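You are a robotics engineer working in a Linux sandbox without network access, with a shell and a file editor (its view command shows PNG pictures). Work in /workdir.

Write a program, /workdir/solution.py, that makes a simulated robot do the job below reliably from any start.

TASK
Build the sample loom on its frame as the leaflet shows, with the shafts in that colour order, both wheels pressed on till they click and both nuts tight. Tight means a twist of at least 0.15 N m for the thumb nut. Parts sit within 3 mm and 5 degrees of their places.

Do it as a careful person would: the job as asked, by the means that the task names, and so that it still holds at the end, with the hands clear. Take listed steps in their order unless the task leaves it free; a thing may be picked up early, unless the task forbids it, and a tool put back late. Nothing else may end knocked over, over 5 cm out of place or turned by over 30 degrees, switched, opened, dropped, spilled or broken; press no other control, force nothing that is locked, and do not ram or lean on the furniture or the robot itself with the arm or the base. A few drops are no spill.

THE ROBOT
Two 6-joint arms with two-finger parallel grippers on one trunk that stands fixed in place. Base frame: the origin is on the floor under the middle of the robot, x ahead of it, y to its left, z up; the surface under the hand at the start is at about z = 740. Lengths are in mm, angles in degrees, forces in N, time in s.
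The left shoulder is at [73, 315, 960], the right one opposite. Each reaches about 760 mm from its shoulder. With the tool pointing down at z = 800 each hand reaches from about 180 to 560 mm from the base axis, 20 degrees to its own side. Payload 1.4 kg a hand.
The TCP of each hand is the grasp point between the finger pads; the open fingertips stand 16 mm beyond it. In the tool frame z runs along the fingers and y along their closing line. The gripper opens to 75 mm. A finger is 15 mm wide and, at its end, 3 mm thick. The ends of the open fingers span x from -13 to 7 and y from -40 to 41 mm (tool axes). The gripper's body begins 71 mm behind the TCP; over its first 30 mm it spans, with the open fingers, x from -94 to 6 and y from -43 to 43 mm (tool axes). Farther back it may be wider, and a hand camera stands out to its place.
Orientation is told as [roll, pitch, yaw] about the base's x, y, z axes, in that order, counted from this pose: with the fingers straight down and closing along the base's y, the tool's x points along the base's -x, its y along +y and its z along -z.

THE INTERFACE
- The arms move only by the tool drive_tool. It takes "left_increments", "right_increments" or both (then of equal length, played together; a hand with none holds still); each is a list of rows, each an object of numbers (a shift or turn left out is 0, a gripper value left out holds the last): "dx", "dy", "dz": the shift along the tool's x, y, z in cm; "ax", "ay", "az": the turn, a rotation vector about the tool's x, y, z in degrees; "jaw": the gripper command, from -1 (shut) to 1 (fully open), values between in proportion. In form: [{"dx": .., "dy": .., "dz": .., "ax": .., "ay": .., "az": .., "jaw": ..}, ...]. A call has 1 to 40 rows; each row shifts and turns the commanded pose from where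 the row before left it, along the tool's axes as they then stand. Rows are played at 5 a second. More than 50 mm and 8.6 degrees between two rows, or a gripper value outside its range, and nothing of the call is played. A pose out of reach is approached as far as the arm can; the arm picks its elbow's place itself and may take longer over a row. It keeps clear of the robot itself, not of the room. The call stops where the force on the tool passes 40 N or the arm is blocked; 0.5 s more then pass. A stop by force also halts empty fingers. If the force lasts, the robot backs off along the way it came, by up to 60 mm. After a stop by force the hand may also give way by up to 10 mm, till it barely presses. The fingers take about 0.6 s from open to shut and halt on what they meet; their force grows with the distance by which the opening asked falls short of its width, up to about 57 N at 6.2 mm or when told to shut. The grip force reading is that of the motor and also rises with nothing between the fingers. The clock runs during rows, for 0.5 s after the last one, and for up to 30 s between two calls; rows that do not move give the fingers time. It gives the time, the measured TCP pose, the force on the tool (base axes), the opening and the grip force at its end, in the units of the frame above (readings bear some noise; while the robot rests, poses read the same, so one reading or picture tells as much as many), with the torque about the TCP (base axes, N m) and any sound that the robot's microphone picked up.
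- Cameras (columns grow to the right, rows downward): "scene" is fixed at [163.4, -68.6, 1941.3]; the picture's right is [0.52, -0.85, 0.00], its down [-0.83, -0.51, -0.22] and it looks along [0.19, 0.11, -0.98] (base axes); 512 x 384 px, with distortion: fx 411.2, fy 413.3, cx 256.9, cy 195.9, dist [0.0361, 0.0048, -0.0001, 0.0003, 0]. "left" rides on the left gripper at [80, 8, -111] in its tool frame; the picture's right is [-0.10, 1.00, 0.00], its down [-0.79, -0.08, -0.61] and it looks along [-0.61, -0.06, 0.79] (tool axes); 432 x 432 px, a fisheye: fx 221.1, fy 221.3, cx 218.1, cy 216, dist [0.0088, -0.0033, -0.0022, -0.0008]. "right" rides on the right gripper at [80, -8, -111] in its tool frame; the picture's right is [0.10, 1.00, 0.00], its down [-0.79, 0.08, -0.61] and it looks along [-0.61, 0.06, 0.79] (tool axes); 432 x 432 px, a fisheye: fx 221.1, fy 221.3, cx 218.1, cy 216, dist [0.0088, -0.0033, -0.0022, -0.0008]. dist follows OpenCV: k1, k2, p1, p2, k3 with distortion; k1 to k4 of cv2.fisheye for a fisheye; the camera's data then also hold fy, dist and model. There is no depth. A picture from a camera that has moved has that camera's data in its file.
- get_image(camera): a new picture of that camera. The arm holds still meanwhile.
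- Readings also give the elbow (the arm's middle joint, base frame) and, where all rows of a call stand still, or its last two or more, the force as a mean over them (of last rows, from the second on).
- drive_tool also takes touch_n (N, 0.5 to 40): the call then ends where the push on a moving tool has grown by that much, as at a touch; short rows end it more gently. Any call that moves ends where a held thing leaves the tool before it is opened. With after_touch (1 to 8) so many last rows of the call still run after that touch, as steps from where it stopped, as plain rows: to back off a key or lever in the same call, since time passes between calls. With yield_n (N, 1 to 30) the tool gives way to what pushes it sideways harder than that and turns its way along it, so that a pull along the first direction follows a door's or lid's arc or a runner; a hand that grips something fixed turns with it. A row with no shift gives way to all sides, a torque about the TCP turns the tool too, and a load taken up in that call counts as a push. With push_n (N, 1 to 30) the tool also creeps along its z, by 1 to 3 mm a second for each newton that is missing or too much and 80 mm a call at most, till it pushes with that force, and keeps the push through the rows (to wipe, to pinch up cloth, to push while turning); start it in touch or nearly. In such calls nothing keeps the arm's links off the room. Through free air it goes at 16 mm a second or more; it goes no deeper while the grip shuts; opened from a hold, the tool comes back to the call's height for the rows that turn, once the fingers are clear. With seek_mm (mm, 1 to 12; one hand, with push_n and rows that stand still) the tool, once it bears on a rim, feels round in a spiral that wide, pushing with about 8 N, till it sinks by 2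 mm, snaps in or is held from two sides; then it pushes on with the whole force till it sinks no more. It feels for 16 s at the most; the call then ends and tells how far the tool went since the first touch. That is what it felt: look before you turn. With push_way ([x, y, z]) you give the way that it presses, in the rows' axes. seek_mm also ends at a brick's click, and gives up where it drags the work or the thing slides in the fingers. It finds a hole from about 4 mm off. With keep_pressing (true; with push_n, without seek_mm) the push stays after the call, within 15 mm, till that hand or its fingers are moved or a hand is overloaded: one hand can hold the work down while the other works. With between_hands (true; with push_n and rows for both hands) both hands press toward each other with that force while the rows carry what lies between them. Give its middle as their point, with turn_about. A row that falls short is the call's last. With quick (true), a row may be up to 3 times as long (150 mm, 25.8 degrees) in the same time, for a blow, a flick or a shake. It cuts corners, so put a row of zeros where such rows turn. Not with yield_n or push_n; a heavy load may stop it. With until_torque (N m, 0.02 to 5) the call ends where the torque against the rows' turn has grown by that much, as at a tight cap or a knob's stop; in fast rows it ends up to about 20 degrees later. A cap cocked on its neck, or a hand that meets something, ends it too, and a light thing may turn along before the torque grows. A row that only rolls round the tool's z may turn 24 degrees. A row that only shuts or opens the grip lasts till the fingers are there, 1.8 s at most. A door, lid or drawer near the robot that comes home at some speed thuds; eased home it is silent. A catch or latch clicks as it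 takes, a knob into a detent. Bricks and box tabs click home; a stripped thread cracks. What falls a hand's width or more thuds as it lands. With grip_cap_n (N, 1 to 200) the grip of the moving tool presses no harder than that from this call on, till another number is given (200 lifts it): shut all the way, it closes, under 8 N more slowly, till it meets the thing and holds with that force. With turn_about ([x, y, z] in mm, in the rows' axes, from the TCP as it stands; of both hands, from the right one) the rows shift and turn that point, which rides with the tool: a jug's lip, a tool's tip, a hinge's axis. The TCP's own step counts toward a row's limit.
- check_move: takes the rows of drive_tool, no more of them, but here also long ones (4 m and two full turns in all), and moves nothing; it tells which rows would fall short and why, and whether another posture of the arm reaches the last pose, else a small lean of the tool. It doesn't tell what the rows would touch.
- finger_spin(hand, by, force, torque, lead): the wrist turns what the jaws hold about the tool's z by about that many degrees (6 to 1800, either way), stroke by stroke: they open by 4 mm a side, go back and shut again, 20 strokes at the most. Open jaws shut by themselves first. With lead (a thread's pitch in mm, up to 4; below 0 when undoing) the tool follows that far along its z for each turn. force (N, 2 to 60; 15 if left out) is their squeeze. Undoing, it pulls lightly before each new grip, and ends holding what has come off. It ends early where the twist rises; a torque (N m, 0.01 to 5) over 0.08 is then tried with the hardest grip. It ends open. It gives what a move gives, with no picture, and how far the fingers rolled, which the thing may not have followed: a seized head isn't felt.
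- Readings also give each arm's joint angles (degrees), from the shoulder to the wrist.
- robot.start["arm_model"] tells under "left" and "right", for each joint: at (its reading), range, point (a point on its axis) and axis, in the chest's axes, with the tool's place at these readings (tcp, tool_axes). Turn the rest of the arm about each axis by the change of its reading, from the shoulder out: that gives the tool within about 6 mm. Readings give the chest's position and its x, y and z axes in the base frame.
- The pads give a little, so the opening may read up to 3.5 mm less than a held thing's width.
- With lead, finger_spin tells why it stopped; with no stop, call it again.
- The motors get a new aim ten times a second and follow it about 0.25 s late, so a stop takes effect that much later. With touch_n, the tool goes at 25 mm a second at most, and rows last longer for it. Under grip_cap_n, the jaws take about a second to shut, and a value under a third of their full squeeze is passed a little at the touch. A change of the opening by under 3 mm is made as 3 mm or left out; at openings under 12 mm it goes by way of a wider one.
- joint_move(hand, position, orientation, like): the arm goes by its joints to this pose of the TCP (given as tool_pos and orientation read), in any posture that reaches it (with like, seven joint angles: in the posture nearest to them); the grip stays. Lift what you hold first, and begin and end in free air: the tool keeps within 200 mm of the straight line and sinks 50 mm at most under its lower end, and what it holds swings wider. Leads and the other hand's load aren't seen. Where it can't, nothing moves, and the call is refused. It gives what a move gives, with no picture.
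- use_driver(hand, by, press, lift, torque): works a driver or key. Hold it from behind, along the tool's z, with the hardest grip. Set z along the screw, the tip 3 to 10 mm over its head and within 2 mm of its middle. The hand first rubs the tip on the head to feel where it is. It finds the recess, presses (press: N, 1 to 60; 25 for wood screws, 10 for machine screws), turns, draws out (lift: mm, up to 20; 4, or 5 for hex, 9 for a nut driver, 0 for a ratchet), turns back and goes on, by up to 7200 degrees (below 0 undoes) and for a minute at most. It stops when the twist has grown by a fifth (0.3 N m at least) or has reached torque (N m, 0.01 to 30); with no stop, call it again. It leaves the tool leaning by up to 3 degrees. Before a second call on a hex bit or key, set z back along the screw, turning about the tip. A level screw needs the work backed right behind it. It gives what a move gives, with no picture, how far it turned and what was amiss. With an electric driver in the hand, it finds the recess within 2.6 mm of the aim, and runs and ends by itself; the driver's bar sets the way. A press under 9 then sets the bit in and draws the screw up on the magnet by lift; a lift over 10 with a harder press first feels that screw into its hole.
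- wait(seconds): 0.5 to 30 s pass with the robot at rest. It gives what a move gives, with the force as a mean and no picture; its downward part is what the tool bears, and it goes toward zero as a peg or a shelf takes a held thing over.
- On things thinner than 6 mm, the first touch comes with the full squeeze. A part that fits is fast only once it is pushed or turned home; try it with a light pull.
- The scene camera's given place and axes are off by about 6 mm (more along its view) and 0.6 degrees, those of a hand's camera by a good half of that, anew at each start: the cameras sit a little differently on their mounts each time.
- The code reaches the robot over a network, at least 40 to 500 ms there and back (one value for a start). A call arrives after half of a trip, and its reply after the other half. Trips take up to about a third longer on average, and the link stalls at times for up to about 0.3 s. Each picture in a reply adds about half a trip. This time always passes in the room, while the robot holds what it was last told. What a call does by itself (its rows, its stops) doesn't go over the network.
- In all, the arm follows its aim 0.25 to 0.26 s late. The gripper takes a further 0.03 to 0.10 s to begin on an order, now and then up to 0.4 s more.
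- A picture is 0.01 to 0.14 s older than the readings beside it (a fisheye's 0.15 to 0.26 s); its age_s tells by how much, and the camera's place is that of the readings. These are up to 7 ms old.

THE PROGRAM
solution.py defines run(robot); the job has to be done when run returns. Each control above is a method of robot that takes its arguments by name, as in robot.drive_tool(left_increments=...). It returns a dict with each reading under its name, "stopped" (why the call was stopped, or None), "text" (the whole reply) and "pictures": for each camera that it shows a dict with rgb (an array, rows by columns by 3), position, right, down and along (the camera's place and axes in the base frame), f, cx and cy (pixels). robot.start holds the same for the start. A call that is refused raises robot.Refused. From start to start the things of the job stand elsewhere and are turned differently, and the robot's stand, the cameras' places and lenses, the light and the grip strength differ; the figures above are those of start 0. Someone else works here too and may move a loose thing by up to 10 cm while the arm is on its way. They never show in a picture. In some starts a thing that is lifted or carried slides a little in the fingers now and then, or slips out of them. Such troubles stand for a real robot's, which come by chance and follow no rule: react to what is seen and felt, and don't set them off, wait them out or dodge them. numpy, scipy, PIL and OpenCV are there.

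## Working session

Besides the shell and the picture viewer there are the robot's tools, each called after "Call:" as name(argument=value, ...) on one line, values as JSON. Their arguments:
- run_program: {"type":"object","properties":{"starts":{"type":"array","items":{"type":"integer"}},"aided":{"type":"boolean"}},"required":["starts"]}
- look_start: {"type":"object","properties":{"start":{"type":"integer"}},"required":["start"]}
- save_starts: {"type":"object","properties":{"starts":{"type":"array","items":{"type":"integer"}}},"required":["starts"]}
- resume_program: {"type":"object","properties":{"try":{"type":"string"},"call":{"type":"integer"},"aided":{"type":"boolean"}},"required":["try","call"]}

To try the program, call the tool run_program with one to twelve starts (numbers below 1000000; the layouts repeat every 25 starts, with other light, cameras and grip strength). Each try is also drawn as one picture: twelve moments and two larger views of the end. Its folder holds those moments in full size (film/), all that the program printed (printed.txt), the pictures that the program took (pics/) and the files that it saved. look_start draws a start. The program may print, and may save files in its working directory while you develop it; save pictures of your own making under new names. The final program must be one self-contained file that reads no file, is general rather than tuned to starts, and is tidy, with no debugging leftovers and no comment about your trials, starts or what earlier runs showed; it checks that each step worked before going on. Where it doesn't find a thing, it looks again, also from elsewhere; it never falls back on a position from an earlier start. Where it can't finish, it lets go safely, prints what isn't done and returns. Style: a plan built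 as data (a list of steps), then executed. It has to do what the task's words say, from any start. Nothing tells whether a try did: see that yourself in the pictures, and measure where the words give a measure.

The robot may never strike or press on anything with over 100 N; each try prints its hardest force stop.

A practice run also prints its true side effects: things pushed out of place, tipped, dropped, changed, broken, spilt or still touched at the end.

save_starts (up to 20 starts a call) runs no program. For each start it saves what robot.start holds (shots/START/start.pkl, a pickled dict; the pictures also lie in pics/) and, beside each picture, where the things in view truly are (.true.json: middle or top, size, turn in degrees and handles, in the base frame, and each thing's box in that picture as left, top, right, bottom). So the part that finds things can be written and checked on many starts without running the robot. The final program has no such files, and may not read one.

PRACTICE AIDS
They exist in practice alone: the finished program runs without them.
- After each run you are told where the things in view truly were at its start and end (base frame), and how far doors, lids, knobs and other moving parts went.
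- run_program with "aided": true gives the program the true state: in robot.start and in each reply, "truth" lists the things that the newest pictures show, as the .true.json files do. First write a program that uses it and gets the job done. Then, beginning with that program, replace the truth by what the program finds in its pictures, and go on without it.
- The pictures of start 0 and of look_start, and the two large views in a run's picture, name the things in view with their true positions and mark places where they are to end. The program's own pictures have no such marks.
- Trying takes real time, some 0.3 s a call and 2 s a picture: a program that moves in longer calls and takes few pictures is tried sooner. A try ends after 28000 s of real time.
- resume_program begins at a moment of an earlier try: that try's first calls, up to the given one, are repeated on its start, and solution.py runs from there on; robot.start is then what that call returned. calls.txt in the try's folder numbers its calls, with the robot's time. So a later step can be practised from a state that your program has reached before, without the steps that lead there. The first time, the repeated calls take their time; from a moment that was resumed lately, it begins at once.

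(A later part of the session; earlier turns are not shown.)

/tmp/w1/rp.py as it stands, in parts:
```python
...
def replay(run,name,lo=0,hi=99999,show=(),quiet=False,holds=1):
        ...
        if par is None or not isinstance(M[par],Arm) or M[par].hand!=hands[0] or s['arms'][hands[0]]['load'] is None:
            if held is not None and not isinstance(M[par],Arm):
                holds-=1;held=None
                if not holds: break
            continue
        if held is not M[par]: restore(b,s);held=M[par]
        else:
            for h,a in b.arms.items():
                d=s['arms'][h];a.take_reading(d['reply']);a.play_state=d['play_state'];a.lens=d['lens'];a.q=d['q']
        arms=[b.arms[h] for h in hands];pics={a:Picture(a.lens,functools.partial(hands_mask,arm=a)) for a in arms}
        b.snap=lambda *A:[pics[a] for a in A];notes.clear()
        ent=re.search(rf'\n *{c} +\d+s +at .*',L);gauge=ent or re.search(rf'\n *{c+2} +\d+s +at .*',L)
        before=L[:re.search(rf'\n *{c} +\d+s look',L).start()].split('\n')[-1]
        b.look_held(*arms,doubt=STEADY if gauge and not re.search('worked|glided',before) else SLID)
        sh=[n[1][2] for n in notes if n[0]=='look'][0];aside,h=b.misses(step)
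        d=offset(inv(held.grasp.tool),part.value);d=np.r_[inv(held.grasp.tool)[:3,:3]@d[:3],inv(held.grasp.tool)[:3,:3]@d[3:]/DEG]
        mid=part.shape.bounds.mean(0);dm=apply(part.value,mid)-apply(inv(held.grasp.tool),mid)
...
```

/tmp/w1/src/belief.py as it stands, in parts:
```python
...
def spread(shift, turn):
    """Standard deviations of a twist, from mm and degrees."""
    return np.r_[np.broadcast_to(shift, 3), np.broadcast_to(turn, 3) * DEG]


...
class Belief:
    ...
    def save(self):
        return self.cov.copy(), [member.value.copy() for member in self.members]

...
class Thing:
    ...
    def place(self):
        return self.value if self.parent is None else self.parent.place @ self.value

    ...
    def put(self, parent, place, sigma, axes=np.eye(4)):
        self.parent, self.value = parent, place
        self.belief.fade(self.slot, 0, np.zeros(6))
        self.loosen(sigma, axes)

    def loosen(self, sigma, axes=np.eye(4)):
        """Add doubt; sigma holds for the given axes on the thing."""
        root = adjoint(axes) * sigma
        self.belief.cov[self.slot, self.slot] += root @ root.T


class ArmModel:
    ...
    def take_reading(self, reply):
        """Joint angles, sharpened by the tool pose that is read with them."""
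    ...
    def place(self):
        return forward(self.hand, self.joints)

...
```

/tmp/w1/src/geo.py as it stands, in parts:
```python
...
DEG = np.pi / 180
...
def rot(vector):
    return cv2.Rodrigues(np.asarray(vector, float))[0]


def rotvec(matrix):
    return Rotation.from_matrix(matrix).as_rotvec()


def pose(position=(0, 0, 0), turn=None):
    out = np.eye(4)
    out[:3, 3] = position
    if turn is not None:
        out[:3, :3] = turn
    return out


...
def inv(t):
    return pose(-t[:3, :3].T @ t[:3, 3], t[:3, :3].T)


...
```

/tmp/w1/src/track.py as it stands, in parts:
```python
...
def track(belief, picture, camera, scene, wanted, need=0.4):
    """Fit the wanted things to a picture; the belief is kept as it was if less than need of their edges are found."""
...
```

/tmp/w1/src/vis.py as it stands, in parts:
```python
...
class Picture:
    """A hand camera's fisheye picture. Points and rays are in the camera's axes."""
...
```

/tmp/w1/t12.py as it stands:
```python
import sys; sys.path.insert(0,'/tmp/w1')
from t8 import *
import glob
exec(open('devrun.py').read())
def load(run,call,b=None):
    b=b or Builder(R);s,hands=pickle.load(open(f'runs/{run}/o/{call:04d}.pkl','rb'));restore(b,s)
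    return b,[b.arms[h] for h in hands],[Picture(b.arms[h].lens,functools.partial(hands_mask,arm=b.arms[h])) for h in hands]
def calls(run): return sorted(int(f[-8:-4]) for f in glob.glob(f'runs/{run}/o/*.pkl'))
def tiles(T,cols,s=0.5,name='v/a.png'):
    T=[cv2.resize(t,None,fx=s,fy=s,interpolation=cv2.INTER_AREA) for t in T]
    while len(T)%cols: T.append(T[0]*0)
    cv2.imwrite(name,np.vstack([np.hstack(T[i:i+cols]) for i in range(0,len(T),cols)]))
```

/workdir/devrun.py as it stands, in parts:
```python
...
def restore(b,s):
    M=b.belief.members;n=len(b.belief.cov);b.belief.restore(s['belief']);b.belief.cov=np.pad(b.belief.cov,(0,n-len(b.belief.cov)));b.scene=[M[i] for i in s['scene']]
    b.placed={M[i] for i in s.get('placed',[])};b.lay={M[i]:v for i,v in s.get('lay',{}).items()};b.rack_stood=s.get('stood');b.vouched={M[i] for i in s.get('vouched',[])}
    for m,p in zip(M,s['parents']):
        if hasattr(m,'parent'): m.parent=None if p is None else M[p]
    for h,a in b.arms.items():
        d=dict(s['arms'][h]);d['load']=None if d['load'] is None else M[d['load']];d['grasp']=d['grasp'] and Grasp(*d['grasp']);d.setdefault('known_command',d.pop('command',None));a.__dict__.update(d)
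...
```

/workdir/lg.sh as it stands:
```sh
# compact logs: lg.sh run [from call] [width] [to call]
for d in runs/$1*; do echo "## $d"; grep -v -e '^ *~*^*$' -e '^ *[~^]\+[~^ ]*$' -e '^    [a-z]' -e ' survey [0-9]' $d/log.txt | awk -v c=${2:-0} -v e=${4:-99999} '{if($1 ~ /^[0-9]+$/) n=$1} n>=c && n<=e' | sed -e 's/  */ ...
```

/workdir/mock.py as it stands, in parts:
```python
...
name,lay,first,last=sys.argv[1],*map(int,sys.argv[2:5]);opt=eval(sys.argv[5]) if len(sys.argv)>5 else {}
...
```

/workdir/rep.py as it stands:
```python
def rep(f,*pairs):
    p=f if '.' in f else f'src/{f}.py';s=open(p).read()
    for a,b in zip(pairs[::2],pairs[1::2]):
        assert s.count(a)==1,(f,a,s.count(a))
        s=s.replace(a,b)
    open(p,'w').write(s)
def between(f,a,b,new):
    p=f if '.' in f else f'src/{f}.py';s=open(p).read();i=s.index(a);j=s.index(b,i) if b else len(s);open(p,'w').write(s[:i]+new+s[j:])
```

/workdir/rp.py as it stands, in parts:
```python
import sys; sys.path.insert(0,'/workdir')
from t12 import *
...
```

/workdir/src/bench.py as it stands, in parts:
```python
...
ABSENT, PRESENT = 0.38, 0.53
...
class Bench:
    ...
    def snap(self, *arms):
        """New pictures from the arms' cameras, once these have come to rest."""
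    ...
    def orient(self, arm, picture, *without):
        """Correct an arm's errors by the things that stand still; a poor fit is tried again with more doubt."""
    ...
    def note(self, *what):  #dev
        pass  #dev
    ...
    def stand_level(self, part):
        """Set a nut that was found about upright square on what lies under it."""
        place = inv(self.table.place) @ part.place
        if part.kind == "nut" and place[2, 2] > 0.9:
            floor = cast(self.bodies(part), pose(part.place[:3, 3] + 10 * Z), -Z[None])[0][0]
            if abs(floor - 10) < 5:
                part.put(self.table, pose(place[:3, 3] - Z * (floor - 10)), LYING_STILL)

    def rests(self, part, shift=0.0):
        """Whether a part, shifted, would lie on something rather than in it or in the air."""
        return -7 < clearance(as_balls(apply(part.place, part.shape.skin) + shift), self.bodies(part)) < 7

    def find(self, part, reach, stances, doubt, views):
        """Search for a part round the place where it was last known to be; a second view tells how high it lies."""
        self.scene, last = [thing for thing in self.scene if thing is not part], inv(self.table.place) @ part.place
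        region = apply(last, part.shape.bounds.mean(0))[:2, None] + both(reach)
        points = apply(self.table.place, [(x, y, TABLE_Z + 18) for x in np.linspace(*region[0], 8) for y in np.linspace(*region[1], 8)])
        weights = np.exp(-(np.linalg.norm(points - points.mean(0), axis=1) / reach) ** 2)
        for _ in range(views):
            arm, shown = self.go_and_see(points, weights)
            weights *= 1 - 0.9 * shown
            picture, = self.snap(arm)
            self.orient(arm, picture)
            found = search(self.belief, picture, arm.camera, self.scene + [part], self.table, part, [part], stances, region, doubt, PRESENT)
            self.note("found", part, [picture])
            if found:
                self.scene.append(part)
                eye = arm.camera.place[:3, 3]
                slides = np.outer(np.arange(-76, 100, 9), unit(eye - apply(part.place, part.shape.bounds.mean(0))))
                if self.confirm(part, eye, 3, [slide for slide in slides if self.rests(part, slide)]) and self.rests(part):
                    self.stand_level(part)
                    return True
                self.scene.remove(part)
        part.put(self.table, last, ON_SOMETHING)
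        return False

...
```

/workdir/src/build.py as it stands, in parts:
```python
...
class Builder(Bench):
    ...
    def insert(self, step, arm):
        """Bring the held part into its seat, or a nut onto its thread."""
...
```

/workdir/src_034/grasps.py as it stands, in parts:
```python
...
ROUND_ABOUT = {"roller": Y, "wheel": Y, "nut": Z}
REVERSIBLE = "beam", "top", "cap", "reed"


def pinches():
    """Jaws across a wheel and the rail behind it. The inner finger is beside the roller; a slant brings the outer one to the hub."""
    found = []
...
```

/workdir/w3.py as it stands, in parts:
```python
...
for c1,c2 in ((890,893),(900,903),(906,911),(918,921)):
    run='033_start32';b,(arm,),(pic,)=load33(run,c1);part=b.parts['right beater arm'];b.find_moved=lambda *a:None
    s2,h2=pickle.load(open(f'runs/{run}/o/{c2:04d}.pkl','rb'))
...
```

```bash
cd /workdir; cat > /tmp/e.py <<'E'
from rep import *
rep('grasps','''REVERSIBLE = "beam", "top", "cap", "reed"
''','''REVERSIBLE = "beam", "top", "cap", "reed"
# Parts that look much the same when turned over: the middle of their bulk, and the quarter turns about x, y and z that do it.
LOOKALIKES = {"arm": (47.5, ((0, 2), (0,), (0, 1, 2, 3))), "post": (72.5, ((0, 2), (0,), (0, 2))),
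              "roller": (0, ((0,), (0,), (0, 2))), "beam": (9, ((0,), (0, 1), (0,)))}
''')
rep('bench','''                    self.stand_level(part)
                    return True
''','''                    self.stand_level(part)
                    if part.kind in LOOKALIKES:
                        self.tell_way_round(part, self.table.place @ last)
                    return True
''','''    def rests(''','''    def tell_way_round(self, part, last):
        """Weigh, over views from several sides, the ways round that a part may lie; a little more for one near its last pose."""
        middle, quarters = LOOKALIKES[part.kind]
        turns = [pose(Z * middle, Rotation.from_euler("xyz", np.array(way) * np.pi / 2).as_matrix()) @ pose(-Z * middle)
                 for way in itertools.product(*quarters)]
        scores, chosen, eye = np.array([np.trace(last[:3, :3].T @ (part.place @ turn)[:3, :3]) for turn in turns]), 0, None
        for _ in range(4):
            arm = self.see(part, eye)
            (picture,), eye = self.snap(arm), arm.camera.place[:3, 3]
            self.orient(arm, picture, part)
            before, outcomes = self.belief.save(), []
            for k, turn in enumerate(turns):
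                part.put(self.table, part.value @ inv(turns[chosen]) @ turn, np.zeros(6))
                part.loosen(spread(3, 2.5), pose(Z * middle))
                fit = track(self.belief, picture, arm.camera, self.scene, [part], ABSENT)
                scores[k] += fit.seen * (max(fit.share, ABSENT) - 0.55)
                outcomes.append(self.belief.save())
                self.belief.restore(before)
            chosen = scores.argmax()
            self.belief.restore(outcomes[chosen])
            self.note("way round", scores, part.place[:3, 3], rotvec(part.place[:3, :3]) / DEG)

    def rests(''')
E
PYTHONPATH=. python3 /tmp/e.py; cat > w4.py <<'E'
import sys; sys.path.insert(0,'/workdir')
from rp import *
run='033_start32';s0=pickle.load(open(f'runs/{run}/o/0890.pkl','rb'))[0]
for views in ((893,903,918,906),(900,911,921,890),(958,951,947,954)):
    b=Builder(R);restore(b,s0);part=b.parts['right beater arm'];b.find_moved=lambda *a:None;b.scene.append(part)
    part.put(b.table,inv(b.table.place)@pose((578.5,63.5,783),rot(np.array([-110.4,28,112.4])*DEG)),spread(1,1));V=iter(views)
    def see(*a):
        s2,h2=pickle.load(open(f'runs/{run}/o/{next(V):04d}.pkl','rb'));A=b.arms[h2[0]]
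        for h,x in b.arms.items():
            d=s2['arms'][h];x.take_reading(d['reply']);x.lens=d['lens'];x.q=d['q'];x.play_state=d['play_state']
        p2=Picture(A.lens,functools.partial(hands_mask,arm=A));b.snap=lambda *a:[p2];return A
    b.see=see;b.note=lambda tag,*w:print('   ',tag,*w)
    b.tell_way_round(part,np.zeros((4,4)));print()
E
export OMP_NUM_THREADS=1 OPENBLAS_NUM_THREADS=1; python3 w4.py; (timeout 200 python3 mock.py a 3 15 16 "dict(slips={'left beater arm':[250]})" > /tmp/a.txt 2>&1 & timeout 200 python3 mock.py b 5 5 6 "dict(slips={'front beam':[330]})" > /tmp/b.txt 2>&1; wait); cat /tmp/a.txt /tmp/b.txt; for m in m_a m_b; do sh lg.sh $m 0 140 | grep -e MOCK -e TROUBLE -e found -e RESULT -e === -e SLID -e Error -e "way round" -e chain; done
```

```text
    way round [ 5.5  2.6 13.5 -1.8  2.4 -1.  -3.2  4.4] [577.9  63.6 784.9] [-22.9 -86.8 -21.3]
    way round [19.8 10.3 19.4  4.1  1.   0.5 -1.2  7.9] [578.2  63.4 783.7] [-110.1   28.4  113.3]
    way round [42.7 26.  27.4 11.7 -2.3 -1.9  9.2 18.3] [578.7  64.3 782.9] [-110.4   26.7  112.5]
    way round [47.5 34.4 38.3 17.8  4.1  0.9 10.7 23.3] [577.9  62.3 781.6] [-108.1   28.5  113. ]

    way round [10.4  8.6  1.5 -1.6 -4.4 -3.6  5.2  5. ] [578.1  64.4 783. ] [-110.8   27.5  112.1]
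    way round [ 25.8  14.2   1.  -10.5 -13.3 -14.   12.2   7.1] [578.5  63.5 783.3] [-109.8   27.2  113.3]
    way round [ 36.   16.5  16.  -25.2  -8.5 -26.9  11.1  10.3] [578.2  62.7 782.8] [-109.8   28.3  112.6]
    way round [ 55.3  32.3  18.5 -23.5 -10.6 -30.9  23.1  21.7] [579.6  64.2 781.7] [-109.8   26.7  113.2]

    way round [15.5  3.2  8.9  1.5  5.5  0.6  5.2  4.5] [579.   62.8 782.7] [-110.4   28.8  112.6]
    way round [24.5  6.   8.8 -5.3  4.2 -6.7 10.2  8.9] [579.6  63.1 782. ] [-109.7   28.   113.4]
    way round [ 34.4  11.3  19.4 -12.    9.3 -15.4  14.1  12. ] [577.3  60.4 781.1] [-108.9   30.3  113.2]
    way round [ 40.8  17.9  29.7 -14.6  16.  -23.4  15.6  17.7] [578.1  61.6 780.6] [-108.    28.4  113.2]

Trouble with the left beater arm: it slipped out of the left hand.
Trouble with the left beater arm: found no way to take hold of it.
Trouble with the left beater arm: found no way to take hold of it.
Trouble with the left beater arm: found no way to take hold of it.
Trouble with the left beater arm: found no way to take hold of it.
Trouble with the front beam: it slipped out of the right hand.
Trouble with the front beam: found no way to take hold of it.
Trouble with the front beam: found no way to take hold of it.
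Trouble with the front beam: found no way to take hold of it.
Trouble with the front beam: found no way to take hold of it.
=== left beater arm call 0 t 0 real 0 cpu 1
 0 0s chain left c=1.0 p=[-1 0 80] z=[0.6 0 -0.8] y=[0 1 0] |
 14 22s chain left c=0.0 p=[-1 0 80] z=[0.6 -0 -0.8] y=[-0 1 -0] |
 MOCK dropped left beater arm [624 179.2 788.5]
 17 26s TROUBLE it slipped out of the left hand
 23 33s found arm 0.26 [588.1 176.6 874.1] [3.7 -7.3 6 ]
 28 40s found arm 0.13 [588.2 176.4 873.9] [3.8 -7.2 6 ]
 33 51s found arm 0.31 [588.2 176.4 873.8] [3.8 -7.2 6 ]
 36 59s found arm 0.88 [632.7 169.2 764.1] [77.7 -61 -62.7]
 43 83s look arm 1 share 0.78 seen 56 SLID [-4.7 8.9 20.7]
 50 102s way round [6.3 14.5 4.6 7.6 1.5 1.5 4.4 4.2] [625.6 179.3 785.6] [5.4 -91.3 8.4]
 54 107s way round [20.8 40.9 2.6 17.8 -7.8 0.3 16.9 14 ] [624.1 178.9 787.9] [7.2 -91 7.8]
 58 113s way round [35.5 52.4 0.9 35.9 -16.6 7.4 23.2 9.5] [624.8 179.8 786.6] [6.8 -90.3 7 ]
 61 116s way round [50.5 79.1 1.6 44.6 -24.2 5.5 33.4 21.3] [624.1 179 787.9] [7.2 -90.1 7.2]
 61 116s TROUBLE found no way to take hold of it
 65 122s TROUBLE found no way to take hold of it
 69 126s TROUBLE found no way to take hold of it
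 72 129s TROUBLE found no way to take hold of it
RESULT left beater arm found no way to take hold of it true [[294.7 185 0 ] [280.7 185 0 ]] [-9.7 4.3]
=== front beam call 0 t 0 real 0 cpu 1
 0 0s chain right c=5.5 p=[0 2 19] z=[0 0 -1] y=[1 0 0] |
 14 22s chain right c=0.0 p=[-0 3 19] z=[-0 0 -1] y=[1 0 -0] |
 MOCK dropped front beam [346.3 -190.6 840.6]
 18 29s TROUBLE it slipped out of the right hand
 24 36s found beam 0.56 [478.9 -290.7 748.1] [-2.4 -2.2 90.1]
 33 48s found beam 0.67 [436 -289.5 744 ] [-4.1 4.6 89.9]
 39 58s way round [-5.4 -4.8] [435.5 -301 746.9] [-73.1 73.1 66.8]
 45 70s way round [-12.7 -12.9] [435.5 -292.8 737.1] [-4 4.1 90 ]
 48 77s way round [-18.1 -12.8] [433.9 -300.9 747.3] [-73.1 73.5 67.4]
 51 82s way round [-8.8 -24.9] [434.7 -293.4 738.1] [-4.3 3.8 89.9]
 51 82s TROUBLE found no way to take hold of it
 57 90s found beam 0.51 [434.7 -293.4 738.1] [-4.3 3.8 89.9]
 60 95s found beam 0.55 [508 -290.3 740.4] [-3.1 2.6 90.1]
 67 108s way round [-5.1 -9.4] [507.6 -292.2 736.6] [-3.1 2.2 89.9]
 70 114s way round [2.3 -10.2] [508.9 -292.5 737.2] [-3.7 1.5 89.8]
 73 120s way round [-6.2 -5.7] [509.1 -298.6 746.4] [-76 74.2 64.7]
 76 123s way round [-14.5 2.6] [509.3 -298.9 746.4] [-77.3 75.4 63.7]
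 76 123s TROUBLE found no way to take hold of it
 79 130s TROUBLE found no way to take hold of it
 85 147s TROUBLE found no way to take hold of it
RESULT front beam found no way to take hold of it true [[156.9 -140.2 0 ] [-30.2 -41 0 ]] [0.3 0.3]
```

```bash
cd /workdir && wc -l src/*.py && cat mk.sh && cat src/search.py
```

```text
   161 src/arm.py
   159 src/belief.py
   387 src/bench.py
   736 src/build.py
    63 src/geo.py
    85 src/grasps.py
    89 src/hand.py
    55 src/kin.py
    96 src/kit.py
    23 src/main.py
   245 src/plan.py
    62 src/search.py
   127 src/shapes.py
    33 src/steps.py
   121 src/track.py
   142 src/vis.py
  2584 total
python3 mkbuild.py geo kin shapes vis kit belief track hand search arm grasps plan bench steps build "$@"
from hand import *

# ---------------------------------------------------------------- looking for a thing over a wide area
def outline_scores(picture, camera, edges, points, shifts):
    """How well the picture shows these edge samples (at points in the room) when moved by each shift."""
    pixels = picture.project(apply(inv(camera), points + shifts[:, None]))
    sides = np.stack([picture.sample(picture.coarse, pixels + s * edges["normal"]) for s in both(2.2)], 2)
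    step = sides[:, :, 1] - sides[:, :, 0]
    strength = (step * step * (1, 3, 3)).sum(2)
    own = edges["who"] >= 0
    misfit = ((((sides - edges["look"]) / (0.7, 0.16, 0.2)) ** 2).sum(3) * own).sum(2) / np.maximum(own.sum(1), 1)
    in_view = picture.clearance(pixels) > 2
    return (in_view * strength / (strength + 0.25 ** 2) / (1 + (misfit / 4) ** 2)).sum(1) / np.maximum(in_view.sum(1), 0.7 * len(points))


def likely_places(picture, camera, root, group, stances, region):
    """Places for root, with its group, best first, from stances (poses over the origin) shifted within the region (table axes)."""
    found, rng, cell = [], np.random.default_rng(0), 90.0
    kept = root.parent, root.value
    fine = np.stack(np.meshgrid(*[np.arange(-cell / 2, cell / 2, 5.0)] * 2, [0]), -1).reshape(-1, 3)
    for x in np.arange(region[0][0], region[0][1], cell) + cell / 2:
        for y in np.arange(region[1][0], region[1][1], cell) + cell / 2:
            for stance in stances:
                root.parent, root.value = None, shifted(stance, (x, y, 0))
                bodies = [(t.shape, t.place) for t in group]
                edges = visible_edges(picture, camera, bodies, range(len(group)), 4.0, clip=False)
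                some = rng.permutation(len(edges["body"]))[:110]
                if len(some) >= 8:
                    edges = {name: values[some] for name, values in edges.items()}
                    points = np.array([apply(bodies[b][1], p) for b, p in zip(edges["body"], edges["point"])])
                    scores = outline_scores(picture, camera, edges, points, fine)
                    found += [(scores[i], shifted(root.value, fine[i])) for i in np.argsort(-scores)[:6]]
    root.parent, root.value = kept
    corners = []
    for score, place in sorted(found, key=lambda f: -f[0]):
        if all(np.abs(apply(place, root.shape.bounds) - other).max() > 12 for other in corners):
            corners.append(apply(place, root.shape.bounds))
            yield place


def search(belief, picture, camera, scene, table, root, group, stances, region, sigma, need):
    """Put root on the table where the picture shows it best, give or take sigma. Gives the fit if it is good enough, else None."""
    before, parent, best = belief.save(), root.parent, (0, None)
    others = [(thing.shape, thing.place) for thing in scene if thing not in group and thing.kind not in ("tray", "rack")]

    def vacant(place):
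        return clearance(moved_balls(place, np.vstack([as_balls(root.shape.skin, -4), as_balls(root.shape.core, -1)])), others) > 0

    places = likely_places(picture, inv(table.value) @ camera.place, root, group, stances, region)
    for place in itertools.islice((p for p in places if vacant(table.value @ p)), 6):
        root.put(table, place, sigma, pose(root.shape.bounds.mean(0) * (len(group) == 1), place[:3, :3].T))
        fit = track(belief, picture, camera, scene, group, need)
        share = fit.share * fit.seen / (fit.seen + 3)
        if share > best[0] and vacant(root.place):
            best = share, belief.save(), fit
        belief.restore(before)
    picture.share = best[0]  #dev
    if best[0] < need:
        root.parent = parent
        return None
    belief.restore(best[1])
    return best[2]
```

```bash
cd /workdir && cat src/bench.py
```

```text
from plan import *

# ---------------------------------------------------------------- the workbench: what is on it, and looking at it
def aimed(position, heading, tilt):
    """A tool pose that leans forward from straight down by tilt, toward a heading (degrees)."""
    return pose(position, rot(Z * heading * DEG) @ rot(-Y * tilt * DEG) @ POINTING_DOWN)


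PARKED = {hand: aimed((260, -520 * s, 1080), -35 * s, 25) for hand, s in SIDE.items()}
FIXTURE_AREAS = {"frame": ((300, 570), (-280, 80)), "tray": ((280, 550), (-610, -250)), "rack": ((160, 430), (50, 410)),
                 "leaflet": ((550, 820), (-340, 110))}
HOLDERS, CLUTTER_HEIGHT, BEHIND_RACK = ("frame", "tray", "rack"), 75, np.array([85, 85, 0])
SURVEY = [
    ("right", aimed((450, -100, 1010), 20, 18), "frame"), ("right", aimed((470, -430, 990), -10, 15), "tray"),
    ("right", aimed((420, -300, 1010), 55, 35), "frame"), ("right", aimed((420, -280, 1000), -55, 25), "tray"),
    ("right", aimed((330, -450, 1000), 40, 50), "leaflet"), ("right", aimed((330, -200, 1010), -25, 40), None),
    ("left", aimed((440, 220, 1050), -10, 20), "rack"), ("left", aimed((400, 150, 1070), -70, 30), "frame"),
    ("left", aimed((440, 180, 1060), 25, 30), "rack"), ("left", aimed((300, 380, 1070), -35, 50), None),
    ("left", aimed((520, 100, 1060), -25, 40), "leaflet"), ("left", aimed((300, 120, 1080), 15, 40), None)]
IN_HOLDER, LYING_STILL = spread((1.2, 1.5, 0.3), (0.3, 0.5, 0.6)), spread((1.0, 1.0, 0.4), (0.3, 0.3, 0.6))
ON_SOMETHING, LEANING, STEADY = spread((5, 5, 6), (3, 3, 5)), spread((5, 5, 9), (9, 9, 6)), spread(0.15, 0.1)
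PUSHED, ON_TABLE = spread((6, 6, 0), (0, 0, 2)), spread((20, 20, 0.2), (0.02, 0.02, 6))
ABSENT, PRESENT = 0.38, 0.53


def stances_of(part, ups):
    """The ways for a part to lie over the table's origin with one of these directions of its own upward."""
    found = []
    for up in ups:
        turn, axis = Rotation.align_vectors([Z], [up])[0].as_matrix(), ROUND_ABOUT.get(part.kind)
        corners = part.shape.bounds @ turn.T
        stance = pose((*-corners.mean(0)[:2], TABLE_Z + 6 - corners[:, 2].min()), turn)
        sweep = 1 if axis is not None and abs(axis @ up) > 0.9 else 180 if part.kind in (*REVERSIBLE, "wheel") and up @ Z > 0.9 else 360
        found += [yawed(0, 0, 0, a) @ stance for a in range(0, sweep, 8)]
    return found


def resting_doubts(part, shift, turn):
    """Doubts about a part that rests on something, a little one and a wider one, and the level axes that they hold for."""
    tilt = 1.0 if np.ptp(apply(part.place, part.shape.skin)[:, 2]) > 60 or isinstance(part.parent, Arm) else 0.3
    doubts = [spread((s, s, s * tilt), (t * tilt, t * tilt, t)) for s, t in ((1, 1), (shift, turn))]
    return doubts, pose(part.shape.bounds.mean(0), part.place[:3, :3].T)


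def resting_ups(part):
    """The directions of a part that may point upward once it has come to rest."""
    size = np.ptp(part.shape.bounds, axis=0)
    ups = [s * axis for axis, height in zip(np.eye(3), size) for s in both(1) if height < 2.2 * size.min()]
    if part.kind in ROUND_ABOUT:
        return [X, Y] if part.kind != "nut" else [Z, -Z, unit(X + Z), X]
    return ups


class Bench:
    def __init__(self, robot):
        self.belief, self.sounds, shapes = Belief(), [], kit_shapes()
        self.arms = {hand: Arm(self.belief, robot, hand, self.sounds) for hand in SIDE}
        self.arms["left"].other, self.arms["right"].other = self.arms["right"], self.arms["left"]
        self.table = Thing(self.belief, "table", None, None, np.eye(4), spread(0, 0))
        self.table.loosen(spread((0, 0, 4), (0.7, 0.7, 0)), pose((100, 0, TABLE_Z)))
        self.fixtures = {kind: Thing(self.belief, kind, shapes[kind], self.table, np.eye(4), spread(0, 0)) for kind in HOLDERS}
        self.parts = {name: Thing(self.belief, kind, shapes[kind], self.fixtures[fixture], place, IN_HOLDER)
                      for name, (kind, fixture, place) in PACKING.items()}
        self.fixtures["leaflet"] = Thing(self.belief, "leaflet", shapes["leaflet"], self.table, np.eye(4), spread(0, 0))
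        self.frame, self.scene, self.lay, self.rng = self.fixtures["frame"], [], {}, np.random.default_rng(0)

    def bodies(self, *without):
        """All that stands still, as (shape, pose)."""
        standing = [(t.shape, t.place) for t in self.scene if t not in without and not isinstance(t.parent, Arm)]
        return standing + [(TABLE, self.table.place), (STAND, np.eye(4))]

    def loads(self):
        return [(arm.load.shape, arm.load.place) for arm in self.arms.values() if arm.load is not None]

    def move(self, arm, tool, opening=None):
        """Take an arm to a tool pose through free air, setting its jaws on the way if there is room for that, else on arrival."""
        goal, bodies = arm.reach([tool])[0], self.bodies()
        early = opening is None or min(clearance(balls_of(arm, None, w), bodies) for w in np.linspace(arm.opening, opening, 5)[1:]) > 6
        arm.travel(Router(arm, bodies, opening if early else None, self.rng).legs(goal), opening if early else None)
        if not early:
            arm.set_jaws(opening)

    def open_jaws(self, arm, *without):
        """Part the jaws as far as there is room, and stop pushing."""
        bodies, widths = self.bodies(*without), np.minimum(arm.opening + np.array([JAW_ROOM + 1, 14, 11, RELEASE_ROOM + 1.5]), 75)
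        rooms = [clearance(as_balls(apply(arm.place, np.vstack(finger_points(width, 8)))), bodies, 3) for width in widths]
        arm.load = None
        arm.play([arm.command, arm.q, arm.q], next(w for w, room in zip(widths, rooms) if room >= rooms[-1] - 0.5), grip_cap_n=200)

    def finger_gaps(self, tool, opening):
        fingers = as_balls(apply(tool, np.vstack(finger_points(opening, 8))))
        return np.array([clearance(fingers, [body], 14) for body in self.bodies() + self.loads()])

    def way_out(self, arm):
        """The shift, backward or upward, that best frees an empty hand without bringing its fingers nearer to anything."""
        bodies, other, options = self.bodies() + self.loads(), arm_balls(arm.other.hand, arm.other.joints, arm.other.opening), []
        least, first = min(clearance(balls_of(arm), bodies), 2.5) - 1.0, self.finger_gaps(arm.place, arm.opening).clip(None, 9)
        for share in (0, 0.15, 0.35, 0.65, 1):
            way, lost = unit(share * Z - (1 - share) * arm.place[:3, 2]), 0.0
            for distance in range(0, 121, 8):
                tool = shifted(arm.place, way * distance)
                (q, margin), gaps = arm.solve(tool), self.finger_gaps(tool, arm.opening)
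                room = clearance(balls_of(arm, q), bodies, 14)
                if distance and (margin < 1 or room < least or gap_between(balls_of(arm, q), other) < 6):
                    break
                lost, free = max(lost, (first - gaps).max() - 0.7), min(gaps.min(), self.finger_gaps(tool, 0).min())
                options.append((distance + 20 * share * (distance > 0) + 35 * lost - 8 * free - 4 * room, way * distance))
        return min(options, key=lambda option: option[0])[1]

    def withdraw(self, arm):
        """Draw an empty hand out till nothing is between or close beside its fingers."""
        for _ in range(3):
            shift = self.way_out(arm)
            self.note("out", shift @ arm.place[:3, :3], self.finger_gaps(arm.place, 0).min())
            if shift.any():
                arm.glide(shifted(arm.place, shift))
            if not shift.any() or clearance(balls_of(arm, None, 0), self.bodies() + self.loads()) > 9:
                break

    def park(self, arm):
        if arm.miss(PARKED[arm.hand]) > 40:
            self.move(arm, PARKED[arm.hand])

    def make_room(self, arm, tool):
        """Park the other arm unless it is well clear of this arm's way to a pose."""
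        way = np.linspace(arm.joints, arm.solve(tool)[0], 6)
        if min(gap_between(balls_of(arm, q), balls_of(arm.other), 90) for q in way) < 80:
            self.park(arm.other)

    def snap(self, *arms):
        """New pictures from the arms' cameras, once these have come to rest."""
        arms[0].call("wait", seconds=0.5)
        pictures = []
        for arm in arms:
            arm.lens = arm.call("get_image", camera=arm.hand)["pictures"][arm.hand]
            pictures.append(Picture(arm.lens, functools.partial(hands_mask, arm=arm)))
        return pictures

    def landmarks(self, arm, *without):
        near = [t for t in self.scene if t.kind in HOLDERS or np.linalg.norm(t.place[:3, 3] - arm.camera.place[:3, 3]) < 420]
        return [t for t in near if t not in without and t.kind != "leaflet" and not isinstance(t.parent, Arm)]

    def orient(self, arm, picture, *without):
        """Correct an arm's errors by the things that stand still; a poor fit is tried again with more doubt."""
        before, best = self.belief.save(), None
        for arm_doubt, frame_doubt in ((0, 0), (3, 0), (1, 1)):
            self.belief.restore(before)
            arm.doubt(arm_doubt)
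            self.frame.loosen(PUSHED * frame_doubt)
            fit = track(self.belief, picture, arm.camera, self.scene, self.landmarks(arm, *without), 0.35)
            frame = fit.each.get(self.frame, Fit(0, 0.0, {}))
            share = min(fit.share, frame.share + 0.08) if frame.seen > 40 else fit.share
            if best is None or share > max(best[0] + 0.05, 0.35):
                best = share, fit, self.belief.save()
            if best[0] > 0.68 or fit.seen < 20 or (arm_doubt and frame.seen <= 40):
                break
        self.belief.restore(best[2])
        for thing, fit in best[1].each.items():
            if thing.kind in HOLDERS and fit.seen > 70 and fit.share < 0.3:
                self.find_moved(thing, arm, picture)
        return best[1]

    def find_moved(self, holder, arm, picture):
        """Search a picture for a holder that does not show where it stood."""
        group = [holder] + [thing for thing in self.scene if thing.parent is holder]
        stances = [yawed(0, 0, 0, a) @ pose((0, 0, TABLE_Z), holder.value[:3, :3]) for a in range(-15, 16, 3)]
        region = holder.value[:2, 3:] + both(135)
        search(self.belief, picture, arm.camera, self.scene, self.table, holder, group, stances, region, ON_TABLE, 0.6)
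        self.note("moved?", holder.kind, picture.share)

    def look(self, arms, part, doubts, axes=np.eye(4), slides=()):
        """Fit a part to new pictures, trying each doubt about its pose and each slide; tells how much should show and the share found."""
        pictures = self.snap(*arms)
        for arm, picture in zip(arms, pictures):
            self.orient(arm, picture, part)
        before, best = self.belief.save(), None
        for doubt, slide in [(doubt, np.zeros(3)) for doubt in doubts] + [(doubts[-1], slide) for slide in slides]:
            part.value = shifted(part.value, slide)
            part.loosen(doubt, axes)
            fits = sorted(zip(arms, pictures), key=lambda view: -self.in_view(part, *view))
            fits = [track(self.belief, picture, arm.camera, self.scene, [part], ABSENT) for arm, picture in fits]
            seen = sum(fit.seen for fit in fits)
            share = sum(fit.seen * fit.share for fit in fits) / (seen + 1)
            if best is None or share > best[0] + 0.08:
                best = share, self.belief.save(), seen
                how = ("", "WIDE", f"SLID {slide}")[(doubt is not doubts[0]) + bool(slide.any())]  #dev
            self.belief.restore(before)
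            if best[0] > 0.75 or (doubt is doubts[-1] and best[2] < 35 and best[0] > PRESENT):
                break
        self.belief.restore(best[1])
        self.note("look", part, pictures, (*best, how))
        return Fit(best[2], best[0], {})

    def in_view(self, part, arm, picture):
        bodies = [(t.shape, t.place) for t in self.scene]
        return boldness(visible_edges(picture, arm.camera.place, bodies, [self.scene.index(part)])).sum()

    def note(self, *what):  #dev
        pass  #dev
  #dev
    def lookouts(self, arm, points, count, ranges, shunned=()):
        """Tool poses, with their joint angles, clear of the shunned sets of balls, from which an arm's camera has one of the points in view."""
        rng, size = self.rng, 25000
        cameras = np.tile(np.eye(4), (size, 1, 1))
        cameras[:, :3, :3] = Rotation.random(size, random_state=rng).as_matrix()
        sights = unit(np.c_[rng.uniform(-0.4, 0.4, size), rng.uniform(-0.7, -0.15, size), np.ones(size)])
        toward = np.einsum("nij,nj->ni", cameras[:, :3, :3], sights)
        cameras[:, :3, 3] = rng.choice([*points, points.mean(0)], size) - toward * rng.uniform(*ranges, (size, 1))
        tools = cameras @ inv(arm.camera.value)
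        joints, margin = arm.solve(tools)
        bodies = self.bodies()

        def free(k):
            balls = balls_of(arm, joints[k])
            return ((balls[:, 2] - balls[:, 3]).min() > TABLE_Z + CLUTTER_HEIGHT and clearance(balls, bodies) > 24
                    and all(gap_between(balls, other, 45) > 40 for other in shunned))

        return [(tools[k], joints[k]) for k in itertools.islice(filter(free, np.flatnonzero((margin > 6) & (toward[:, 2] < 0.1))), count)]

    def watch(self, arm, part, points, way):
        """Take an arm's camera to where it will best tell how points on a part lie on the frame, out of the other arm's way (tool poses)."""
        shunned = [balls_of(arm.other, q) for q in [None, *arm.other.solve(np.array(way))[0]]]
        choices = self.lookouts(arm, apply(part.place, points), 45 if part.kind == "nut" else 20, (130, 380), shunned)
        choices.sort(key=lambda choice: self.doubt_after(arm, choice[1], part, points, self.frame) + 0.004 * np.abs(choice[1] - arm.joints).sum())
        for tool, _ in choices[:3]:
            with contextlib.suppress(Trouble):
                return self.move(arm, tool, 75)
        raise Trouble(f"found no place for the {arm.hand} arm to look from")

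    def doubt_after(self, arm, q, part, points, reference):
        """How unsure (mm) the points would be after a picture from these joint angles."""
        saved, reading = self.belief.save(), arm.q
        arm.q = arm.reading_at(q)
        arm.slacken(0.0)
        part.loosen(spread(1.2, 0.6))
        picture = Picture(arm.lens, functools.partial(hands_mask, arm=arm))
        edges, _, rows, gain = linearised(self.belief, picture, arm.camera, self.scene, [part, reference])
        weight = boldness(edges) / (EDGE_SIGMA ** 2 * SAMPLES_PER_FACT * 2)
        self.belief.learn(gain, np.eye(rows.shape[1]) + rows.T @ (rows * weight[:, None]))
        link = part.relative_to(reference)[1]
        links = np.vstack([adjoint(pose(-np.array(point, float)))[:3] @ link for point in points])
        doubt = np.sqrt(np.trace(links @ self.belief.cov @ links.T) / len(points))
        self.belief.restore(saved)
        arm.q = reading
        return doubt

    def shown(self, arm, picture, tool, points):
        """How well (0 if not at all) each point would show in an arm's camera from a tool pose."""
        camera = tool @ arm.camera.value
        local = apply(inv(camera), points)
        ranges = np.linalg.norm(local, axis=1)
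        free = cast([(t.shape, t.place) for t in self.scene], camera, unit(local))[0] > ranges - 12
        return free * (picture.clearance(picture.project(local)) > 12) * np.minimum(300 * (camera[2, 3] - points[:, 2]) / ranges ** 2, 1)

    def go_and_see(self, points, weights, avoid=None):
        """Move the arm whose camera can show these points best, not from a place to avoid. Gives the arm and how well each shows."""
        pictures = {arm: Picture(arm.lens, functools.partial(own_hand_mask, arm=arm)) for arm in self.arms.values() if arm.load is None}
        views = [(arm, tool, self.shown(arm, picture, tool, points)) for arm, picture in pictures.items()
                 for tool, _ in self.lookouts(arm, points, 25, (180, 380))
                 if avoid is None or np.linalg.norm((tool @ arm.camera.value)[:3, 3] - avoid) > 130]
        if not views:
            raise Trouble("found no place to look from")
        arm, tool, shown = max(views, key=lambda view: view[2] @ weights)
        self.make_room(arm, tool)
        self.move(arm, tool, 75)
        return arm, shown

    def see(self, part, avoid=None):
        """Move an arm to where its camera shows a part well, and give that arm."""
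        points = apply(part.place, part.shape.skin[::len(part.shape.skin) // 30 + 1])
        return self.go_and_see(points, np.ones(len(points)), avoid)[0]

    def confirm(self, part, avoid=None, shift=6, slides=()):
        """Look at a part from a new side, and from another if that leaves doubt; tells whether it is there."""
        for _ in range(2):
            arm, before = self.see(part, avoid), part.value
            share = self.look([arm], part, *resting_doubts(part, shift, 3), slides).share
            if not ABSENT - 0.08 < share < PRESENT:
                break
            avoid, part.value = arm.camera.place[:3, 3], before
        return share >= PRESENT

    def stand_level(self, part):
        """Set a nut that was found about upright square on what lies under it."""
        place = inv(self.table.place) @ part.place
        if part.kind == "nut" and place[2, 2] > 0.9:
            floor = cast(self.bodies(part), pose(part.place[:3, 3] + 10 * Z), -Z[None])[0][0]
            if abs(floor - 10) < 5:
                part.put(self.table, pose(place[:3, 3] - Z * (floor - 10)), LYING_STILL)

    def tell_way_round(self, part, last):
        """Weigh, over views from several sides, the ways round that a part may lie; a little more for one near its last pose."""
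        middle, quarters = LOOKALIKES[part.kind]
        turns = [pose(Z * middle, Rotation.from_euler("xyz", np.array(way) * np.pi / 2).as_matrix()) @ pose(-Z * middle)
                 for way in itertools.product(*quarters)]
        scores, chosen, eye = np.array([np.trace(last[:3, :3].T @ (part.place @ turn)[:3, :3]) for turn in turns]), 0, None
        for _ in range(4):
            arm = self.see(part, eye)
            (picture,), eye = self.snap(arm), arm.camera.place[:3, 3]
            self.orient(arm, picture, part)
            before, outcomes = self.belief.save(), []
            for k, turn in enumerate(turns):
                part.put(self.table, part.value @ inv(turns[chosen]) @ turn, np.zeros(6))
                part.loosen(spread(3, 2.5), pose(Z * middle))
                fit = track(self.belief, picture, arm.camera, self.scene, [part], ABSENT)
                scores[k] += fit.seen * (max(fit.share, ABSENT) - 0.55)
                outcomes.append(self.belief.save())
                self.belief.restore(before)
            chosen = scores.argmax()
            self.belief.restore(outcomes[chosen])
            self.note("way round", scores, part.place[:3, 3], rotvec(part.place[:3, :3]) / DEG)

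    def rests(self, part, shift=0.0):
        """Whether a part, shifted, would lie on something rather than in it or in the air."""
        return -7 < clearance(as_balls(apply(part.place, part.shape.skin) + shift), self.bodies(part)) < 7

    def find(self, part, reach, stances, doubt, views):
        """Search for a part round the place where it was last known to be; a second view tells how high it lies."""
        self.scene, last = [thing for thing in self.scene if thing is not part], inv(self.table.place) @ part.place
        region = apply(last, part.shape.bounds.mean(0))[:2, None] + both(reach)
        points = apply(self.table.place, [(x, y, TABLE_Z + 18) for x in np.linspace(*region[0], 8) for y in np.linspace(*region[1], 8)])
        weights = np.exp(-(np.linalg.norm(points - points.mean(0), axis=1) / reach) ** 2)
        for _ in range(views):
            arm, shown = self.go_and_see(points, weights)
            weights *= 1 - 0.9 * shown
            picture, = self.snap(arm)
            self.orient(arm, picture)
            found = search(self.belief, picture, arm.camera, self.scene + [part], self.table, part, [part], stances, region, doubt, PRESENT)
            self.note("found", part, [picture])
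            if found:
                self.scene.append(part)
                eye = arm.camera.place[:3, 3]
                slides = np.outer(np.arange(-76, 100, 9), unit(eye - apply(part.place, part.shape.bounds.mean(0))))
                if self.confirm(part, eye, 3, [slide for slide in slides if self.rests(part, slide)]) and self.rests(part):
                    self.stand_level(part)
                    if part.kind in LOOKALIKES:
                        self.tell_way_round(part, self.table.place @ last)
                    return True
                self.scene.remove(part)
        part.put(self.table, last, ON_SOMETHING)
        return False

    def find_again(self, part):
        """Look where a part last lay, then round about, lying as it did, then lying in any way, higher up and farther off."""
        last = inv(self.table.place) @ part.place
        lay = self.lay.get(part, last)
        if np.linalg.norm((last - lay)[:2, 3]) < 60:
            if part in self.lay:
                part.put(self.table, lay, LYING_STILL)
            self.scene.append(part)
            if self.confirm(part):
                return self.stand_level(part)
            part.put(self.table, shifted(last, BEHIND_RACK * (part.kind == "nut" and part not in self.lay)), ON_SOMETHING)
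        up = np.eye(3)[np.abs(lay[2, :3]).argmax()]
        as_before, any_way = stances_of(part, [up * np.sign(up @ lay[2, :3])]), stances_of(part, resting_ups(part))
        searches = [(135, as_before, ON_SOMETHING, 3), (225, any_way, LEANING, 3), (135, shifted(np.array(any_way), 55 * Z), LEANING, 3)]
        if not any(self.find(part, *plan) for plan in searches + [(450, any_way, ON_SOMETHING, 6)] * (part.kind in ROUND_ABOUT)):
            raise Trouble("did not find it")

    def survey(self):
        """Find the frame, the tray and the rack, and learn the arms' errors from views all round."""
        for arm in self.arms.values():
            arm.jump(arm.q + np.array([0, 0, -4, -6, 0, 0]) * DEG)
        self.park(self.arms["left"])
        for hand, tool, kind in SURVEY:
            arm = self.arms[hand]
            self.park(arm.other)
            self.move(arm, tool, 75)
            picture, = self.snap(arm)
            fixture = self.fixtures.get(kind)
            if fixture is not None and fixture not in self.scene:
                group = [fixture] + [t for t in self.parts.values() if t.parent is fixture and t.kind not in ("top", "nut")]
                stances = [yawed(0, 0, TABLE_Z, a) @ (LEAFLET_LEAN if kind == "leaflet" else np.eye(4)) for a in range(-15, 16, 3)]
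                if kind == "leaflet":
                    self.orient(arm, picture)
                if search(self.belief, picture, arm.camera, self.scene + group, self.table, fixture, group, stances, FIXTURE_AREAS[kind], ON_TABLE, 0.45):
                    self.scene += group
                self.note("found", fixture, [picture])
            elif self.scene:
                fit = self.orient(arm, picture)  #dev
                self.note("survey", fit, [picture])
                #final self.orient(arm, picture)
        missing = [kind for kind in HOLDERS if self.fixtures[kind] not in self.scene]
        if missing:
            raise Trouble("did not find the " + " or the ".join(missing))
        with contextlib.suppress(Trouble):
            self.find_again(self.parts["castle top"])
```

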